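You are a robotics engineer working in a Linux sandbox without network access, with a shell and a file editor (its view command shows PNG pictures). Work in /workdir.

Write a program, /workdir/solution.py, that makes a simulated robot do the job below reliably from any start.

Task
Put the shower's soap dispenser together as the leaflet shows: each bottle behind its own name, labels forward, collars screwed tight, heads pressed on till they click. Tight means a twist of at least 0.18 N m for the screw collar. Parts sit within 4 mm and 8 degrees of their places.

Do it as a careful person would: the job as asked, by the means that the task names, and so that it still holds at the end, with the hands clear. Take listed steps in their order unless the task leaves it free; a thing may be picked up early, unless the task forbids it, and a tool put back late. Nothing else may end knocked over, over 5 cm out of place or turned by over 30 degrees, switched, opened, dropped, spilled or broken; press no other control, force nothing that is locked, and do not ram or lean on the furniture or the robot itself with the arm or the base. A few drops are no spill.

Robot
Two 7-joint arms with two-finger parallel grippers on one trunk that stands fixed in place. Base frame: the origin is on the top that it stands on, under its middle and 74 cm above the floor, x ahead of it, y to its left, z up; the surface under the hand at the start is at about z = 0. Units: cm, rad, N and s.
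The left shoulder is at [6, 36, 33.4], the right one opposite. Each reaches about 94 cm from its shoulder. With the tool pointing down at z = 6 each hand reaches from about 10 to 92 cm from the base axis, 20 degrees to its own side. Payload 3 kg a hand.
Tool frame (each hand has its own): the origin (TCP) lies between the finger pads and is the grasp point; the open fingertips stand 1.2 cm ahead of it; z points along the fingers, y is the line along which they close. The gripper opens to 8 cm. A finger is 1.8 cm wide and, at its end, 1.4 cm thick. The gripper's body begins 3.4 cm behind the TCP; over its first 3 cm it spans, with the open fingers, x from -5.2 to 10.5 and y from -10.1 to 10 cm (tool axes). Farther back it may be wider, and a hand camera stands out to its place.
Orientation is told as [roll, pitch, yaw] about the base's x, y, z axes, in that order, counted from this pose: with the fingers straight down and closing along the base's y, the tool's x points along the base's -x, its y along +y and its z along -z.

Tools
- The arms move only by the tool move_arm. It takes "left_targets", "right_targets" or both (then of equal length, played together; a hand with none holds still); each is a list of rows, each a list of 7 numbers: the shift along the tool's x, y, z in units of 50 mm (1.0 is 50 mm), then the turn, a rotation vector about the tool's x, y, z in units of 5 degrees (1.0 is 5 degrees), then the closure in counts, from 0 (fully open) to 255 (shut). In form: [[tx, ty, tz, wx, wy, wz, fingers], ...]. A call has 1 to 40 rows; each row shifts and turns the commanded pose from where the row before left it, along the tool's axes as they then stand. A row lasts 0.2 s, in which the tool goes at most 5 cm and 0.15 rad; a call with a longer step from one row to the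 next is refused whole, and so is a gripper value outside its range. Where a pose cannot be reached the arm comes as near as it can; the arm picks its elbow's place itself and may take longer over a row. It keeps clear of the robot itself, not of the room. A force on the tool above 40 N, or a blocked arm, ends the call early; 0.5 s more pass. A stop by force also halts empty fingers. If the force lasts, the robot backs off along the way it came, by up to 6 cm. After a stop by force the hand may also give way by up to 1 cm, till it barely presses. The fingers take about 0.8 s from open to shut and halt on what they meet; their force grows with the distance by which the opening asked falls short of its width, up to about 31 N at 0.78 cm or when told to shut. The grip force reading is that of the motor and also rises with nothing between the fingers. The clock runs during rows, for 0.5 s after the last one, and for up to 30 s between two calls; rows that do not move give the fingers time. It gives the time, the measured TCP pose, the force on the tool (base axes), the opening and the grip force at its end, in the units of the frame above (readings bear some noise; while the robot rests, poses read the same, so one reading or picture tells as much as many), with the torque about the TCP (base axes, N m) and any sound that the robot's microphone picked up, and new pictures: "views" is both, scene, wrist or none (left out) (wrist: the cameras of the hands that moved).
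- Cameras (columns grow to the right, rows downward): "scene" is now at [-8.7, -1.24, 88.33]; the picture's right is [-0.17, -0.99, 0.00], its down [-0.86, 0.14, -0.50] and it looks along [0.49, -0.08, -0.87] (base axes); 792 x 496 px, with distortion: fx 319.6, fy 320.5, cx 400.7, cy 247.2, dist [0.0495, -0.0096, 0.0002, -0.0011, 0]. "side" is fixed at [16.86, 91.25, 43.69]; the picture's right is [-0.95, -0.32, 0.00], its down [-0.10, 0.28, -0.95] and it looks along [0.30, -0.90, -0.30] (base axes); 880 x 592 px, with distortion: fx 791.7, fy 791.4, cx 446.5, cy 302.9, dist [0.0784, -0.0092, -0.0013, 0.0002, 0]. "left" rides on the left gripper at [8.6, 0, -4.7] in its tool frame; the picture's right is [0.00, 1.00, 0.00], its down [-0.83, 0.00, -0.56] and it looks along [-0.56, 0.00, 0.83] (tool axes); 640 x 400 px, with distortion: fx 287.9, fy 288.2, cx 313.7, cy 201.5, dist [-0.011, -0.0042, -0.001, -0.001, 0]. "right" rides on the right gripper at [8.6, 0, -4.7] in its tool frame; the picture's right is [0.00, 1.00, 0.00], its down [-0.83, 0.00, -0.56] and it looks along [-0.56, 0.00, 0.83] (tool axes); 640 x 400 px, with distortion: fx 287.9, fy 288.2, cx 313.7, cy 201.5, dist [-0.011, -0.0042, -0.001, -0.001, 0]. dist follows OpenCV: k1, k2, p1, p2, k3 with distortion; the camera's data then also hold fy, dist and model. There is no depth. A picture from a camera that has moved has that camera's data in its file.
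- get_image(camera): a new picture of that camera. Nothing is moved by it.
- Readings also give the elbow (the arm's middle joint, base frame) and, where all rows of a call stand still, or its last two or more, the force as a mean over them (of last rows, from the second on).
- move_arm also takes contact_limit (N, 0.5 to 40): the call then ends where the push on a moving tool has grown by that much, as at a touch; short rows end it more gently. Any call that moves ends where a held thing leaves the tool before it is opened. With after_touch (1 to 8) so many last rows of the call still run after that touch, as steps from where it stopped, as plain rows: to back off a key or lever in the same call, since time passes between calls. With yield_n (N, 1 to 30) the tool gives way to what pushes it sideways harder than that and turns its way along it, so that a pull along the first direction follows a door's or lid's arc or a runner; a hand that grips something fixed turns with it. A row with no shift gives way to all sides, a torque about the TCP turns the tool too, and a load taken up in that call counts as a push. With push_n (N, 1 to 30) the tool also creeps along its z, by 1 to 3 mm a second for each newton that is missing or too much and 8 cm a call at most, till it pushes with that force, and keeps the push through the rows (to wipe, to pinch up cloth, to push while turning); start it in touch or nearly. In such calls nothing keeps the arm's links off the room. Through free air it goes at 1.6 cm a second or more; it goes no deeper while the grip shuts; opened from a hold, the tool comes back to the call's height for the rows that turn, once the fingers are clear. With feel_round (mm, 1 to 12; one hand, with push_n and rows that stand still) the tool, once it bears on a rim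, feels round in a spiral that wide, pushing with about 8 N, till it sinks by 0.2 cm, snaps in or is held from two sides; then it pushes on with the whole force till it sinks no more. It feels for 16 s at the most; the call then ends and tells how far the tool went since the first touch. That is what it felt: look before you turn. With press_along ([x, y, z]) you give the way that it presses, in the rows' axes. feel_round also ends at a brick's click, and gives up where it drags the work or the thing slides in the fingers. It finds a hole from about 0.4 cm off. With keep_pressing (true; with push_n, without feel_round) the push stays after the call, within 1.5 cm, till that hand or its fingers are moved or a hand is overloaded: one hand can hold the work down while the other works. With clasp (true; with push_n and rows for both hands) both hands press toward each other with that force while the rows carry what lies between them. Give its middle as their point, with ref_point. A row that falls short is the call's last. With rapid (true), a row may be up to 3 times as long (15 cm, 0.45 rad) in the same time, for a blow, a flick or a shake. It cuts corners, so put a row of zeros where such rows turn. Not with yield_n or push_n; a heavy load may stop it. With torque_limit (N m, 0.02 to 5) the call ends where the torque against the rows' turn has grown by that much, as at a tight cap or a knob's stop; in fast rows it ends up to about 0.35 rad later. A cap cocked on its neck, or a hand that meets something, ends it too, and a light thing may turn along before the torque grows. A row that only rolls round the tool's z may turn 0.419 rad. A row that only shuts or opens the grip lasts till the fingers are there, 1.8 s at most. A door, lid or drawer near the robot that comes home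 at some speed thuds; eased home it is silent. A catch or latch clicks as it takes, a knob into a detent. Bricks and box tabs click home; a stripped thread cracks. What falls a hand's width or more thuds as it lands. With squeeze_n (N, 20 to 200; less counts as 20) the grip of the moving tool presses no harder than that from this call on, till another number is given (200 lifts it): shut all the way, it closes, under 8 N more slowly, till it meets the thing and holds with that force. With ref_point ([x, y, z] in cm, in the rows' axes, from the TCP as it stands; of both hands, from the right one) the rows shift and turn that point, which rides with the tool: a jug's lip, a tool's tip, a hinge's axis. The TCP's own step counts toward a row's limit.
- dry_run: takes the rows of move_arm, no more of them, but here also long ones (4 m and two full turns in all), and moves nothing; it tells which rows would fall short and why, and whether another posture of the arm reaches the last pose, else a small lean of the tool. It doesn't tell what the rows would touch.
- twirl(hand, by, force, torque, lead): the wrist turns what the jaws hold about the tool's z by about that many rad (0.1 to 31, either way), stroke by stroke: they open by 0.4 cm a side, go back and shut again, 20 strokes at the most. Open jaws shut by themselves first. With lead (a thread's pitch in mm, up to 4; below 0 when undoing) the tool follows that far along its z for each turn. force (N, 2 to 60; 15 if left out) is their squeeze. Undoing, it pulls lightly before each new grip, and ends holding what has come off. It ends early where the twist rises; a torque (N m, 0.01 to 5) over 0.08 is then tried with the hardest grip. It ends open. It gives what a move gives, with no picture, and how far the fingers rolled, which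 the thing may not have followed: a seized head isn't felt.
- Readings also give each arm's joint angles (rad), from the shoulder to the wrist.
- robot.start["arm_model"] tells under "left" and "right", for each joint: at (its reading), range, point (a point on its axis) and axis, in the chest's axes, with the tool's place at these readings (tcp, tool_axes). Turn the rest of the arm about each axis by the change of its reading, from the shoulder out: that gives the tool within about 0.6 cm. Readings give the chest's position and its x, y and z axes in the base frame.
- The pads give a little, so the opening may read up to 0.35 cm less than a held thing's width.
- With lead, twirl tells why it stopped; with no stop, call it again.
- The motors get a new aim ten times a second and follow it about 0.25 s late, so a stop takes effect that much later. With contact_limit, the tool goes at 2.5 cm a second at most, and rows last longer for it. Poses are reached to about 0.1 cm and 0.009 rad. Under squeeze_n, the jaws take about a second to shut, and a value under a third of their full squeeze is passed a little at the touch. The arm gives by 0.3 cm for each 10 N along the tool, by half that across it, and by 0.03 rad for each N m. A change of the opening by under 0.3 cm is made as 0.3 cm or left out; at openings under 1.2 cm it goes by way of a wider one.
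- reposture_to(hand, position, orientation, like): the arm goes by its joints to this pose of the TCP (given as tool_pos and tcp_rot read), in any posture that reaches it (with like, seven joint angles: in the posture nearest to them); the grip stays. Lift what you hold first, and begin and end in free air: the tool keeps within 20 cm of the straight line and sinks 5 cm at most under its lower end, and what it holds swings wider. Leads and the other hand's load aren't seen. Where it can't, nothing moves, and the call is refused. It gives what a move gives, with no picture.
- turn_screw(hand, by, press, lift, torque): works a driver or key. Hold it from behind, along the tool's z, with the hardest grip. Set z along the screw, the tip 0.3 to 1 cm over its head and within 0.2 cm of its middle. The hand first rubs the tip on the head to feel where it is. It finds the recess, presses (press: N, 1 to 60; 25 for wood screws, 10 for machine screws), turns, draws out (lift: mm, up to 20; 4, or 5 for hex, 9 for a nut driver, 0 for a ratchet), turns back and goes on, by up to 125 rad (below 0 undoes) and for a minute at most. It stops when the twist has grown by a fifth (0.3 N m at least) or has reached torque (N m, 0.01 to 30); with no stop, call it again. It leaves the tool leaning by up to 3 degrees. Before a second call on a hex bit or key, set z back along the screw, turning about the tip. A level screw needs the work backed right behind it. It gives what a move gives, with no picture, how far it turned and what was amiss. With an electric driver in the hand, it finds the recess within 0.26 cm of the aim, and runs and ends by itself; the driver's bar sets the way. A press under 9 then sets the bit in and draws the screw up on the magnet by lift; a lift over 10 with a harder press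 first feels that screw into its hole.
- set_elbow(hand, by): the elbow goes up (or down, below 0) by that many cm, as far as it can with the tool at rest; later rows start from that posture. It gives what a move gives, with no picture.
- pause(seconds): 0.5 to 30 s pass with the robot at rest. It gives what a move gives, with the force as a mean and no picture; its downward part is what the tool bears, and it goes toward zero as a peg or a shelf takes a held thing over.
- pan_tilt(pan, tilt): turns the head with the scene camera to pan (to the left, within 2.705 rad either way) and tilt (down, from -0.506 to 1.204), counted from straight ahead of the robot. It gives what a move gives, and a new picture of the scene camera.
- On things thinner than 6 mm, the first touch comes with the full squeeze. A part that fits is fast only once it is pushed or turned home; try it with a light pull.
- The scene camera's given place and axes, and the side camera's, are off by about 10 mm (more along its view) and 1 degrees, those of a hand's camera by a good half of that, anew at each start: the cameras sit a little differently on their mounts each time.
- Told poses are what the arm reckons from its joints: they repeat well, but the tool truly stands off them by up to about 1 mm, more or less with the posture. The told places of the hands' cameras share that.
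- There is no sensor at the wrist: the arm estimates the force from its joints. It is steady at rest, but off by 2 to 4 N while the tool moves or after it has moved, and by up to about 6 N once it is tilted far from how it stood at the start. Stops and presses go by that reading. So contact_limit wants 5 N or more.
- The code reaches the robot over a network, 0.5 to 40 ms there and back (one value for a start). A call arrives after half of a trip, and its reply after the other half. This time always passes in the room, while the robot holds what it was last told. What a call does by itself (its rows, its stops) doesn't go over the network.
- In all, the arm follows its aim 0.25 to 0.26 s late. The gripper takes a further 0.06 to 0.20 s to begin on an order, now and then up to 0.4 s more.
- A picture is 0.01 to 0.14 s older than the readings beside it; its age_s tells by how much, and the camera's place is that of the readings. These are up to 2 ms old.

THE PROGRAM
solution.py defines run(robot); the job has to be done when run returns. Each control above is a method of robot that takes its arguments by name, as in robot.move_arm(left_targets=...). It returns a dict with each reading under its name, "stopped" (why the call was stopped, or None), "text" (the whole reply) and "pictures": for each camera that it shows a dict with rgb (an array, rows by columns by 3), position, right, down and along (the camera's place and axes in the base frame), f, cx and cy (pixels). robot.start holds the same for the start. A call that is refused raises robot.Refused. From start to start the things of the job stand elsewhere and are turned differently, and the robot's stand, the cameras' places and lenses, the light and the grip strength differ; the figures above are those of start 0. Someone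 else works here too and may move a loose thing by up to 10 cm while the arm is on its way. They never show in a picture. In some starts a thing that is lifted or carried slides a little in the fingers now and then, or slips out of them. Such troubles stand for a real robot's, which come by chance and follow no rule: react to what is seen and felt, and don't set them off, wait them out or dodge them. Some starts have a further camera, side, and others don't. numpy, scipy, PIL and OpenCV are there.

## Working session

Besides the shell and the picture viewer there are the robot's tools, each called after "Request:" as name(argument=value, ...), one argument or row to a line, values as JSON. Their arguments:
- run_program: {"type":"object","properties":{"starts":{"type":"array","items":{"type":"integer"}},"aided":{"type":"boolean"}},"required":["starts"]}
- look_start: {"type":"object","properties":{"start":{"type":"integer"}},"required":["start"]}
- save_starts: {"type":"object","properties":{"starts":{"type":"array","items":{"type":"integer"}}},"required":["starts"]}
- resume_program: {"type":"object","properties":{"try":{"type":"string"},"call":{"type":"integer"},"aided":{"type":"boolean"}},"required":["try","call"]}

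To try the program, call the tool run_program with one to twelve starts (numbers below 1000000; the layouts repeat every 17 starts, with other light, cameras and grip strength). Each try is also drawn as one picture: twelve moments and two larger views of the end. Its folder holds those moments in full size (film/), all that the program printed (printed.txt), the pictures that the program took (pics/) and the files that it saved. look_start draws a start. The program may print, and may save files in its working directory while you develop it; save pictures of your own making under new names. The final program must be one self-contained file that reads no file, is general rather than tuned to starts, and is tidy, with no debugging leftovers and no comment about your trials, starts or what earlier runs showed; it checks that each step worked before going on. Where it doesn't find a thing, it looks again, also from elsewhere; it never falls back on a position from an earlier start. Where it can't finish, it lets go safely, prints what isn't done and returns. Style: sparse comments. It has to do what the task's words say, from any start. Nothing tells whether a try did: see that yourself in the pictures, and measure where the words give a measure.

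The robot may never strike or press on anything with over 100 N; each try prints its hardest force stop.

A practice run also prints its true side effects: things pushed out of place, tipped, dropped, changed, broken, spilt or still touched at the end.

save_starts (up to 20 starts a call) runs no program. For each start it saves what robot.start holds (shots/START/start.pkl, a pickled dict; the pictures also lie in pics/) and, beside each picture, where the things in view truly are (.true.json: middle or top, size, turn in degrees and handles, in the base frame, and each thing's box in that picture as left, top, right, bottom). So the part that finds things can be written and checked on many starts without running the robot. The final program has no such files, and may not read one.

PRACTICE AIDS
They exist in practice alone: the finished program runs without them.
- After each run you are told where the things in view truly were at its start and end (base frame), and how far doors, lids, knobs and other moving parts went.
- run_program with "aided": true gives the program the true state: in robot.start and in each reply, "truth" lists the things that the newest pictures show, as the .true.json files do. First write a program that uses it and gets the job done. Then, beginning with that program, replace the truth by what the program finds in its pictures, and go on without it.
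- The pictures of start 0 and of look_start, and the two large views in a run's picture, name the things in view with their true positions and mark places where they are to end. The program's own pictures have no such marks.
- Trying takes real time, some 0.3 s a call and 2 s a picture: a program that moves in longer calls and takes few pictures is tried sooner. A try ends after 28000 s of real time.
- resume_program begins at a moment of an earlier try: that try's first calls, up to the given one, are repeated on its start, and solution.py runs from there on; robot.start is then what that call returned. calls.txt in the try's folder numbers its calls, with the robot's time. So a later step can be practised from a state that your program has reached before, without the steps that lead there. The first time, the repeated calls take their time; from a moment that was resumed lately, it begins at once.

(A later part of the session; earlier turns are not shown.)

```bash
cd /workdir && cat dev/b_motion.py
```

```text
# ---------------------------------------------------------------- moving

MOUNT = frame(8.57, 0.0, -4.81, pitch=-34.23) @ frame(yaw=90)
TOUCH, GIVE = 6.0, 0.03
HEIGHTS = {"leaflet": 27.0, "bottle": 13.5, "tray": 6.0, "collar": 6.0, "head": 6.0}
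CRUISES = (0, 14, 18, 22, 26, 30, 35, 40, 46, 52)
SEEDS = [(0.0, 0.0), (0.7, 0.0), (-0.7, 0.0), (0.0, 1.3), (0.0, -1.3)]
SCATTER = np.random.default_rng(0).uniform(-1, 1, (300, 7))


class Stuck(Exception):
    """The job cannot go on."""


class Slipped(Exception):
    """A step has failed, and has to be begun again."""


def crowding(gap):
    return np.where(gap > 0, 1 / (np.abs(gap) + 0.3) - 0.3, np.inf)


def vantages(target, distance, yaws, leans):
    """Tool poses from which the hand's camera looks at the target."""
    poses = np.array([pointing(0, 0, 0, yaw, lean) for yaw, lean in product(yaws, leans)])
    cameras = poses @ MOUNT
    return shifted(poses, np.asarray(target) - distance * cameras[:, :3, 2] - cameras[:, :3, 3])


class Rig:
    """The robot, its latest readings and what is known of the room."""

    def __init__(self, robot):
        self.robot, self.reading, self.things, self.last_seen = robot, robot.start, [], {}
        self.clicks, self.knocks = 0, 0
        self.wall = find_wall([View(picture) for camera, picture in robot.start["pictures"].items() if camera != "side"])
        self.arms = [Arm(self, "left", 1), Arm(self, "right", -1)]

    def call(self, control, **arguments):
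        reply = getattr(self.robot, control)(**arguments)
        if "left_tool_pos" in reply:
            self.reading = reply
        self.clicks += "snap" in str(reply.get("heard"))
        if "passed its limit" in str(reply.get("stopped")):
            self.knocks += 1
            if self.knocks > 2:
                raise Stuck("the arm keeps meeting something that has not been seen")
        return reply

    def solids(self, *but):
        fixed = [(block, np.eye(4)) for block in FIXTURES] + [(WALL, frame(self.wall))]
        return fixed + [solid for thing in self.things if thing not in but for solid in thing.solids()]

    def loose(self, *but):
        return [thing for thing in self.things if thing.base is None and thing.place is not None and thing not in but]

    def lose(self, thing):
        self.last_seen[thing] = thing.pose
        thing.set(None)

    def unknown_height(self):
        """How high the things may reach whose places are not known."""
        return max([HEIGHTS.get(thing.kind, 18.6) for thing in self.things if thing.pose is None], default=0.0)

    def obstacles(self, *but):
        height = self.unknown_height()
        return self.solids(*but) + [(Block(84, 125, 0, height, x=40), np.eye(4))] * (height > 0)

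    def other(self, arm):
        return self.arms[arm is self.arms[0]]


class Arm:
    def __init__(self, rig, name, side):
        self.rig, self.name, self.chain = rig, name, Chain(rig.robot.start, name)
        self.closure, self.setbacks = 0, []
        self.load, self.load_width, self.fix = None, 0.0, np.eye(4)
        self.home = pointing(20.0, side * 88.0, 45.0, side * 75.0)
        self.home_posture = self.chain.solve(self.home[None], self.chain.guess(self.home[None]))[0][0]

    def read(self, key):
        return self.rig.reading[f"{self.name}_{key}"]

    @property
    def pose(self):
        roll, pitch, yaw = np.degrees(self.read("tcp_rot"))
        return frame(*self.read("tool_pos"), yaw, pitch, roll) @ DOWN

    @property
    def joints(self):
        return np.array(self.read("joint angles"))

    @property
    def width(self):
        return self.read("width")

    def hand_gaps(self, poses, width, solids, loaded=False):
        blocks = PALM + fingers(width)
        skin = [PALM_SKIN] + [block.skin(0.9) for block in fingers(width)]
        if loaded and self.load:
            skin.append(carry(self.load.place, self.load.skin))
        hand = carry_all(poses, np.vstack(skin))
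        tips = carry_all(inv(poses), np.vstack([carry(T, block.tips) for block, T in solids]))
        return np.min([clearance(hand, 0.0, solids), 10 * (hand[..., 2].min(1) - 0.1),
                       clearance(tips, 0.0, [(block, np.eye(4)) for block in blocks])], 0)

    def arm_gaps(self, postures, solids, other_posture):
        balls, radii = self.chain.balls(postures)
        own, own_radii = self.chain.balls(postures, whole=True)
        theirs, their_radii = self.rig.other(self).chain.balls(other_posture[None], whole=True)
        to_other = np.linalg.norm(own[:, :, None] - theirs, axis=-1) - own_radii[:, None] - their_radii
        return np.min([clearance(balls, radii, solids), to_other.min((1, 2)) - 3, (balls[..., 2] - radii).min(1)], 0)

    def aloft(self, T, height, slope=0.5):
        """Poses taken up to that height, toward where the arm is at ease and away from the head's post."""
        rise = np.maximum(height - T[..., 2, 3:], 0.0)
        way = (T[..., :3, 3] - 12 * T[..., :3, 2] - self.chain.points[0]) * [1, 1, 0]
        radius = np.linalg.norm(way, axis=-1, keepdims=True)
        spare = np.clip(radius, 36, min(self.rig.wall - 18, 66)) - radius
        ahead = np.clip(22 - np.linalg.norm(T[..., :2, 3], axis=-1, keepdims=True), 0, slope * rise)
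        return shifted(T, rise * UP + ahead * (1, 0, 0) + unit(way) * np.clip(spare, -slope * rise, slope * rise))

    def rate(self, poses, width, solids, rise=0.0, height=0.0, least=0.2):
        """The cost of each pose, reached from a height and straight down at last, and the posture to start in."""
        near = raised(poses, rise)
        top, parked = self.aloft(near, height), self.rig.other(self).home_posture
        path = [raised(poses, z) for z in np.linspace(0, rise, int(np.ceil(rise / 3.5)) + 1)]
        path += [near + f * (top - near) for f in (0.3, 0.65, 1.0) if (top != near).any()]
        room = np.where(np.linalg.norm(poses[:, :3, 3] - self.chain.points[1], axis=1) < 97, least + 3.0, 0.0)
        for stage in path:
            ok = room > least
            if ok.any():
                room[ok] = np.minimum(room[ok], self.hand_gaps(stage[ok], width, solids))
        costs, postures = np.full(len(poses), np.inf), np.zeros((len(poses), 7))
        for seed in SEEDS:
            left = np.flatnonzero((room > least) & (costs > 0.8))
            if len(left):
                q, cost, gap = self.chain.guess(poses[left], *seed), 0.0, least + 3.0
                for stage, rounds in ((poses, 22), (near, 8), (top, 8)):
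                    q, strain = self.chain.solve(stage[left], q, rounds)
                    cost, gap = cost + strain / 2, np.minimum(gap, self.arm_gaps(q, solids, parked))
                cost = cost + crowding(gap - least)
                better = cost < costs[left] - 0.05
                costs[left[better]], postures[left[better]] = cost[better], q[better]
        for failed in self.setbacks:
            costs += 6 * np.exp(-((poses - failed)[:, :3] ** 2 * [2, 2, 2, 0.05]).sum((1, 2)))
        return costs + crowding(room - least), postures

    def rows(self, path):
        steps = inv(path[:-1]) @ path[1:]
        turns = Rotation.from_matrix(steps[:, :3, :3]).as_rotvec(degrees=True)
        return [[*row, self.closure] for row in (np.c_[steps[:, :3, 3], turns] / 5).tolist()]

    def send(self, rows, **options):
        return self.rig.call("move_arm", **{f"{self.name}_targets": rows}, **options)

    def still(self, count):
        return count * [[0.0] * 6 + [self.closure]]

    def look(self):
        reply = self.send(self.still(2), views="wrist")
        self.check_load()
        return View(reply["pictures"][self.name], self)

    def arrive(self, goal, reply):
        self.check_load(reply)
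        distance, angle = apart(goal, self.pose)
        return not reply["stopped"] and distance < 0.7 and angle < 3

    def check_load(self, reply=None):
        if self.load and (self.width < self.load_width / 2 or reply and "left the tool" in str(reply["stopped"])):
            thing, self.load = self.load, None
            self.rig.lose(thing)
            self.grip(self.load_width + RELEASE)
            raise Slipped(f"the {thing.name} has slipped out of the {self.name} hand")

    def line(self, goal, step=4.0, **options):
        rows = self.rows(between(self.pose, goal, step))
        for first in range(0, len(rows), 40):
            reply = self.send(rows[first:first + 40], **options)
            if reply["stopped"]:
                break
        return self.arrive(goal, reply)

    def approach(self, goal):
        """Go straight there; slowly and ready to stop where the hand passes close by something."""
        gaps = self.hand_gaps(between(self.pose, goal, 1.0), self.width, self.rig.solids(self.load))
        return self.line(goal, 2.5) if gaps.min() > 0.8 else self.line(goal, 0.5, contact_limit=2 * TOUCH)

    def rise(self, height, step=3.0):
        return self.line(raised(self.pose, height), step)

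    def lower(self, depth, step=0.5):
        """Go down gently; True if nothing was met."""
        return self.line(raised(self.pose, -depth), step, contact_limit=TOUCH)

    def push(self, depth):
        """Aim that much lower, whatever is met."""
        self.check_load(self.send(self.rows(between(self.pose, raised(self.pose, -depth), 0.2))))

    def can_reach(self, *goals):
        rows = [row for a, b in zip((self.pose, *goals), goals) for row in self.rows(between(a, b, 4.0))]
        if len(rows) > 40:
            rows = self.rows(np.array([self.pose, *goals]))
        return "fall short" not in self.rig.call("dry_run", **{f"{self.name}_targets": rows})["text"]

    def grip(self, width):
        self.closure = int(round(np.clip(255 * (1 - width / 8.0), 0, 255)))
        self.send(self.still(1))

    def room(self, tools, postures):
        """The least gap that the arm and its load leave along a way."""
        solids, other = self.rig.obstacles(self.load), self.rig.other(self).joints
        return min(self.hand_gaps(tools, self.width, solids, True).min(), self.arm_gaps(postures, solids, other).min() + 0.7)

    def route(self, goal, posture, lowest):
        """The lowest clear way, if there is any: straight up, across by the joints, straight down."""
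        routes = []
        for slope, height in product((0.5, 1.5), [height for height in CRUISES if height >= min(lowest, CRUISES[-1])]):
            ends = np.array([self.aloft(self.pose, height, slope), self.aloft(goal, height, slope)])
            (first, last), strain = self.chain.solve(ends, np.array([self.joints, posture]))
            if ends[0, 2, 3] < self.pose[2, 3] + 0.3:
                first, strain[0] = self.joints, 0.0
            if np.isfinite(strain).all():
                legs = np.vstack([np.linspace(self.pose, ends[0], 7)[1:], np.linspace(goal, ends[1], 7)[1:]])
                seeds = np.vstack([np.linspace(self.joints, first, 7)[1:], np.linspace(posture, last, 7)[1:]])
                swing = np.linspace(first, last, 31)
                across, upright = self.room(self.chain.forward(swing)[2], swing), self.room(legs, self.chain.solve(legs, seeds, 6)[0])
                routes.append((min(across, 3.6 + 4 * min(upright - 0.5, 0)), height, ends, swing))
                if routes[-1][0] > 3.5:
                    break
        return max([route for route in routes if route[0] > 0.8], key=lambda route: route[0], default=[0])[1:]

    def swing(self, postures, goal):
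        """Follow the postures in stretches that are nearly straight, so that the arm takes no other way."""
        tools = self.chain.forward(postures)[2]
        places, middle = tools[:, :3, 3], len(postures) // 2
        bow = np.linalg.norm(places - np.linspace(places[0], places[-1], len(places)), axis=1).max()
        if middle > 3 and (bow > 15 or places[:, 2].min() < places[[0, -1], 2].min() - 3.5):
            return self.swing(postures[:middle + 1], tools[middle]) and self.swing(postures[middle:], goal)
        turn = Rotation.from_matrix((goal @ DOWN)[:3, :3]).as_euler("xyz")
        try:
            reply = self.rig.call("reposture_to", hand=self.name, position=goal[:3, 3].tolist(),
                                  orientation=turn.tolist(), like=postures[-1].tolist())
        except self.rig.robot.Refused:
            return False
        return self.arrive(goal, reply)

    def back_off(self):
        """Go straight up till the hand, and what it holds, is clear of the things."""
        poses = np.array([raised(self.pose, height) for height in range(16)])
        gaps = self.hand_gaps(poses, self.width, self.rig.solids(self.load), True)
        height = np.minimum(gaps, 1.0).argmax()
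        if height:
            self.rise(height, 1.5)

    def sidestep(self, needed):
        """Get out of a spot with less room than is needed, by a short move to where there is more."""
        ways = [np.zeros(3)] + [frame(yaw=yaw)[:3, :3] @ (4.0, 0.0, up) for yaw in ROUND for up in (0.5, 3.0)]
        poses, solids = np.array([shifted(self.pose, way) for way in ways]), self.rig.solids(self.load)
        postures, strain = self.chain.solve(poses, self.joints)
        gaps = np.minimum(self.hand_gaps(poses, self.width, solids, True),
                          self.arm_gaps(postures, solids, self.rig.other(self).joints))
        merits = np.minimum(gaps, 6) - np.minimum(strain, 20) / 4
        return merits[0] < min(needed, merits.max()) and self.line(poses[merits.argmax()], 0.5, contact_limit=2 * TOUCH)

    def unwind(self, posture):
        """Where no way leads straight up, get higher by the joints, and nearer to that posture."""
        offers = np.clip(self.joints + SCATTER, self.chain.low + 0.3, self.chain.high - 0.3)
        heights = self.chain.forward(offers)[2][:, 2, 3]
        for offer in sorted(offers[(heights > self.pose[2, 3] + 10) & (heights < 40)], key=lambda q: np.abs(q - posture).sum()):
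            postures = np.linspace(self.joints, offer, 21)
            tools = self.chain.forward(postures)[2]
            if self.room(tools, postures) > 2.5:
                return self.swing(postures, tools[-1])
        return False

    def travel(self, goal, posture):
        self.rig.other(self).park()
        self.cross(goal, posture)

    def surface(self):
        """Come up from among things whose places are not known."""
        skin = np.vstack([PALM_SKIN, [0, 0, 1.5]] + ([carry(self.load.place, self.load.skin)] if self.load else []))
        lack = self.rig.unknown_height() + 3 - carry(self.pose, skin)[:, 2].min()
        if self.rig.unknown_height() and lack > 0:
            self.line(self.aloft(self.pose, self.pose[2, 3] + lack), 3.0)

    def cross(self, goal, posture):
        """Where the arm will not swing across, it tries from higher up, and at last goes by a straight line."""
        self.surface()
        lowest = 0
        for last_try in 5 * [False] + [True]:
            way = self.route(goal, posture, lowest)
            if not way and (self.sidestep(6.0) or self.unwind(posture)):
                continue
            if not way:
                raise Slipped(f"no clear way for the {self.name} arm")
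            lowest, (first, last), postures = way
            if apart(first, self.pose)[0] > 0.3 and not self.line(first):
                self.sidestep(6.0)
                continue
            if last_try or np.abs(postures[-1] - self.joints).max() < 0.25:
                there = self.can_reach(last) and self.line(last)
            elif np.abs(postures[0] - self.joints).max() > 0.7:
                continue
            else:
                there = self.swing(postures, last)
            if there and (apart(last, goal)[0] < 0.01 or self.approach(goal)):
                return
            lowest = self.pose[2, 3] + 6
        raise Slipped(f"the {self.name} hand did not get where it was to go")

    def visit(self, poses, extra=0.0):
        """Go to the easiest of these poses, if any can be had."""
        costs, postures = self.rate(poses, 8.0, self.rig.obstacles(self.load), least=2.0)
        costs = costs + extra + 0.15 * np.abs(postures - self.joints).sum(1)
        for best in np.argsort(costs)[:3]:
            if np.isfinite(costs[best]):
                try:
                    self.travel(poses[best], postures[best])
                    return True
                except Slipped as trouble:
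                    print(trouble)
        return False

    def park(self):
        if apart(self.pose, self.home)[0] > 8:
            self.cross(self.home, self.home_posture)


# ---------------------------------------------------------------- choosing a grasp

# How far a thing is lifted straight up when taken, and lowered straight down into its place.
LIFT = {"tray": 4.0, "bottle": 7.0, "pump": 13.0, "collar": 3.5, "head": 3.5}
ENTRY = {"tray": 2.6, "bottle": 4.4, "pump": 12.3, "collar": 5.8, "head": 1.8}
RELEASE, RETREAT, HOVER, SHOVE = 1.0, 6.0, 15.0, 8.0
ANY_TURN, ROUND, LEANS = range(0, 360, 15), np.arange(0, 360, 30), (0, 15, 30, 45, -15, -30)
# The tilts at which a thing may be let go on the table. A small one tips the rest of the way by itself.
TIPPED = (0, 15, 30, 45, 90, 100, 110, 180)
STOPS = {"tray": (0,), "bottle": (0, 90), "pump": (85,), "collar": TIPPED, "head": TIPPED}
Grasps = namedtuple("Grasps", "tools widths costs alike firm leftover")
Plan = namedtuple("Plan", "cost arm grasp width posture direct stop")


@cache
def grasps(kind, fallen):
    """Tool poses in the thing's frame. Those that hold it alike, by its symmetry, share a number.

    leftover is the tilt that remains when the hand has turned it as far as the table lets it."""
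    if kind == "tray":
        groups = [([(x, 0, 2.3, 0), (-x, 0, 2.3, 180)], 3.8, cost) for x, cost in ((-3, 0), (-5, 1), (0, 4), (3, 5))]
    elif kind == "bottle":
        heights = (9.6, 8.0, 5.5, 3.0, 1.3) if fallen else (9.6, 10.3)
        groups = [([(0, 0, z, yaw)], 5.0, abs(z - 9.6)) for z in heights for yaw in (0, 90, 180, 270)]
    elif kind == "head":
        z = 1.1 if fallen else 1.5
        groups = [([(0, 0, z, 90 + off)], 2.15, abs(abs(off) - 15) / 40) for off in (0, 15, -15, 30, -30)]
        groups += [([(0, 0, z, 270 + off)], 2.15, 0.5 + abs(off) / 15) for off in (0, 15, -15, 30, -30)]
        groups += [([(0, -1.53, z + 0.2, yaw + off)], 5.2, 2 + abs(off) / 10) for off in (0, 10, -10) for yaw in (0, 180)]
    else:
        z, width = (2.4, 1.12) if kind == "pump" else (0.95 if fallen else 1.7, 3.35)
        groups = [([(0, 0, z, yaw) for yaw in ANY_TURN], width, 0.0)]
    leans, rows = range(-180, 180, 9) if fallen else LEANS, []
    for number, (lean, (spots, width, cost)) in enumerate(product(leans, groups)):
        for x, y, z, yaw in spots:
            height = z + HOLES[0][2, 3] * (kind == "pump")
            leftover = max(0, lean - min(53 + 4 * height, 90), -lean - min(18 + 5 * height, 58))
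            strain = (min(abs(lean), 75) / (50 if fallen else 20 if lean > 0 else 12)) ** 2
            rows.append((pointing(x, y, z, yaw, lean), width, cost + strain, number, y == 0, leftover))
    return Grasps(*(np.array(column) for column in zip(*rows)))


def widening(thing):
    """By how much the fingers open beyond the thing's width to take it."""
    return 1.2 if thing.fallen else 2.2


def tools_at(thing, pose):
    """The grasps of the thing at that pose, lifted where the fingertips would meet what it rests on."""
    tools = pose @ grasps(thing.kind, thing.fallen).tools
    tips = tools[:, 2, 3] + 1.2 * tools[:, 2, 2] - 0.9 * np.abs(tools[:, 2, 0])
    return shifted(tools, np.clip(thing.floor(pose) + 0.28 - tips, 0, 0.9)[:, None] * UP)


class Planner:
    def __init__(self, rig):
        self.rig = rig

    def options(self, thing, pose, taking, *but):
        """For each arm, the cost and the hovering posture of each grasp of the thing at that pose."""
        every, others, tools = grasps(thing.kind, thing.fallen), self.rig.solids(thing, *but), tools_at(thing, pose)
        solids = others + [(block, pose) for block in thing.shape if block.solid]
        rise, play = (LIFT[thing.kind], widening(thing)) if taking else (max(ENTRY[thing.kind], RETREAT), RELEASE)
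        skin, usable, found = carry(pose, thing.skin)[::3], (every.firm | taking) & (tools[:, 2, 2] < -0.45), []
        for arm in self.rig.arms:
            cost, postures = np.full(len(tools), np.inf), np.zeros((len(tools), 7))
            for width in set(every.widths[usable]):
                some = usable & (every.widths == width)
                cost[some], postures[some] = arm.rate(tools[some], width + play, solids, rise, HOVER)
            eyes = arm.aloft(raised(tools, rise), HOVER) if taking else raised(tools, ENTRY[thing.kind])
            for i in np.flatnonzero(np.isfinite(cost)):
                cost[i] += 3 * hidden(skin, (eyes[i] @ MOUNT)[:3, 3], others).mean() ** 2
            found.append((cost, postures))
        return found

    def match(self, thing, takes, puts, stop=None):
        """The best grasp for both taking and putting; stop is where the thing then stands, short of its goal."""
        every, plans = grasps(thing.kind, thing.fallen), []
        i, j = np.nonzero(every.alike[:, None] == every.alike)
        for arm, (take, first), (put, last) in zip(self.rig.arms, takes, puts):
            total = (take + every.costs)[i] + put[j] + 0.12 * np.abs(first[i] - last[j]).sum(1)
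            a, b = i[total.argmin()], j[total.argmin()]
            grasp = inv(thing.pose) @ tools_at(thing, thing.pose)[a]
            end = None if stop is None else stop @ every.tools[b] @ inv(every.tools[a])
            plans.append(Plan(total.min(), arm, grasp, every.widths[a], first[a], stop is None, end))
        return min(plans, key=lambda plan: plan.cost)

    def free_spots(self, thing):
        """Places on the table with room for the thing and a hand, and by how much each falls short of the best."""
        spots = np.array([(x, y, 2.0) for x in range(22, 60, 3) for y in range(-45, 46, 3)])
        room = clearance(spots[:, None], 0.0, self.rig.solids(thing)) - np.abs(thing.skin[:, :2]).max()
        merit = np.minimum(room, 11) - 0.12 * np.abs(spots[:, 1]) - 0.1 * np.abs(spots[:, 0] - 38)
        chosen = []
        for i in np.argsort(-merit):
            if room[i] > 2 and all(np.linalg.norm(spots[i, :2] - spot) > 9 for spot, _ in chosen):
                chosen.append((spots[i, :2], merit.max() - merit[i]))
        return chosen[:6]

    def detour(self, thing, takes, puts=None):
        """The way to a free spot on the table, at the cost of going on from there to the goal, if there is one."""
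        if thing.fallen:
            ends = [(6 + grasps(thing.kind, True).leftover / 4, postures) for _, postures in takes]
            return self.match(thing, takes, ends)._replace(direct=False)
        plans = [self.match(thing, takes, takes)._replace(cost=np.inf)]
        for spot, _ in self.free_spots(thing) * (thing.kind != "pump"):
            for yaw in range(0, {"tray": 180, "collar": 1}.get(thing.kind, 360), 60):
                stop = frame(*spot, 0.0, yaw)
                there = self.options(thing, stop, True)
                plan = self.match(thing, takes, there, stop)
                plans.append(plan._replace(cost=plan.cost + 2 + (self.match(thing, there, puts).cost if puts else 0)))
            if min(plan.cost for plan in plans) < (np.inf if puts else 9):
                break
        return min(plans, key=lambda plan: plan.cost)

    def plan(self, things, goal):
        """The easiest of these like things to take to the goal (with none: to stand on a free spot), and the way."""
        plans, tried = [], []
        for thing in sorted(things, key=lambda thing: thing.fallen):
            takes = self.options(thing, thing.pose, True)
            stand_up_first = goal is None or thing.fallen and thing.kind in ("collar", "head")
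            puts = None if stand_up_first else self.options(thing, goal, False)
            plans.append((self.match(thing, takes, puts) if puts else self.detour(thing, takes), thing))
            tried.append((self.match(thing, takes, takes).cost, thing, takes, puts))
            if plans[-1][0].cost < 4.5:
                break
        _, thing, takes, puts = min(tried, key=lambda entry: entry[0])
        if puts and min(plan.cost for plan, _ in plans) > 10:
            plans.append((self.detour(thing, takes, puts), thing))
        plan, thing = min(plans, key=lambda entry: entry[0].cost)
        return thing, plan

    def hindrance(self, thing):
        """The nearest of the loose things but for which a hand could take the thing, if there is one."""
        near = sorted((other for other in self.rig.loose(thing) if other.kind in LIFT),
                      key=lambda other: apart(other.pose, thing.pose)[0])
        for count in range(1, min(len(near), 3) + 1):
            takes = self.options(thing, thing.pose, True, *near[:count])
            if np.isfinite(self.match(thing, takes, takes).cost):
                return near[count - 1]

    def shove(self, thing):
        """How shut fingertips best move a thing out to where there is room: from behind it, or else on its top."""
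        skin, others, plan = carry(thing.pose, thing.skin), self.rig.solids(thing), (np.inf,)
        middle = carry(thing.pose, thing.shape[thing.kind == "pump"].pose[:3, 3])

        def beyond(way, gap):
            line = middle + np.outer(np.arange(0, 16, 0.1), way)
            return line[(clearance(line[:, None], 0.0, thing.solids()) > gap).argmax()]

        turns = np.array([pointing(0, 0, 0, yaw, lean) @ frame(z=-1.2) for yaw in ANY_TURN for lean in LEANS])
        skimming = shifted(turns, (thing.floor(thing.pose) + 0.3 + 0.9 * np.abs(turns[:, 2, :1])) * UP)
        paths = np.array([np.outer(np.linspace(0.5, SHOVE, 5), frame(yaw=heading)[:3, 0]) for heading in ANY_TURN])
        rooms = np.array([clearance(skin + path[:, None], 0.0, others) for path in paths])
        merits = 2 * np.minimum(rooms[:, -1], 6) + 20 * np.minimum(rooms.min(1), 0)
        merits -= 0.4 * np.linalg.norm((middle + paths[:, -1] - (42, 0, 0)) * (1, 0.3, 0), axis=1)
        best = np.argsort(-merits)[:8]
        choices = [(shifted(turns, beyond(UP, 0.0) - 0.7 * UP), others, best, 12.0)]
        choices += [(shifted(skimming, beyond(-unit(paths[k, -1]), gap) * (1, 1, 0)), self.rig.solids(), [k], gap - 2)
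                    for gap, k in product((2.0, 3.5), best)]
        for arm, (tools, solids, headings, extra) in product(self.rig.arms, choices):
            costs, postures = arm.rate(tools, 0.0, solids, RETREAT, HOVER, least=0.1)
            costs += extra + 10 * (1 + tools[:, 2, 2])
            for i, k in product(np.argsort(costs)[:4], headings):
                if costs[i] - merits[k] < plan[0]:
                    onward = arm.rate(np.array([shifted(tools[i], step) for step in paths[k]]), 0.0, others, least=0.3)[0]
                    rival = costs[i] + onward.max() - merits[k], arm, tools[i], postures[i], paths[k, -1]
                    plan = rival if rival[0] < plan[0] else plan
        return plan[1:]

    def rests(self, thing, stop):
        """Poses on free spots at which the held thing may be let go, and their costs."""
        closing, skin = unit(inv(thing.place)[:3, 1] * [1, 1, 0]), np.vstack([PALM_SKIN, fingers(1.0)[0].corners])
        rests, solids = [(stop, -9.0)] * (stop is not None), self.rig.solids(thing)
        for tilt in {side * tilt for tilt in STOPS[thing.kind] for side in (1, -1)}:
            lie = thing.resting(twist(np.r_[0, 0, 0, np.radians(tilt) * closing]))
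            tool = lie @ inv(thing.place)
            drop = max(0.4 - carry(tool, skin)[:, 2].min(), 0.0)
            if drop < 1.5 and tool[2, 2] < (0.1 if tool[2, 3] > 5 else -0.4):
                rests += [(frame(*spot, drop, yaw) @ lie, abs(tilt) / 4 + 3 * drop + lack)
                          for spot, lack in self.free_spots(thing) for yaw in ANY_TURN[::2]]
        # What has to be laid down is easiest to take again with its top toward the robot.
        return [(pose, cost + 2 * pose[0, 2]) for pose, cost in rests
                if clearance(carry(pose, thing.skin)[None], 0.0, solids)[0] > 1]
```

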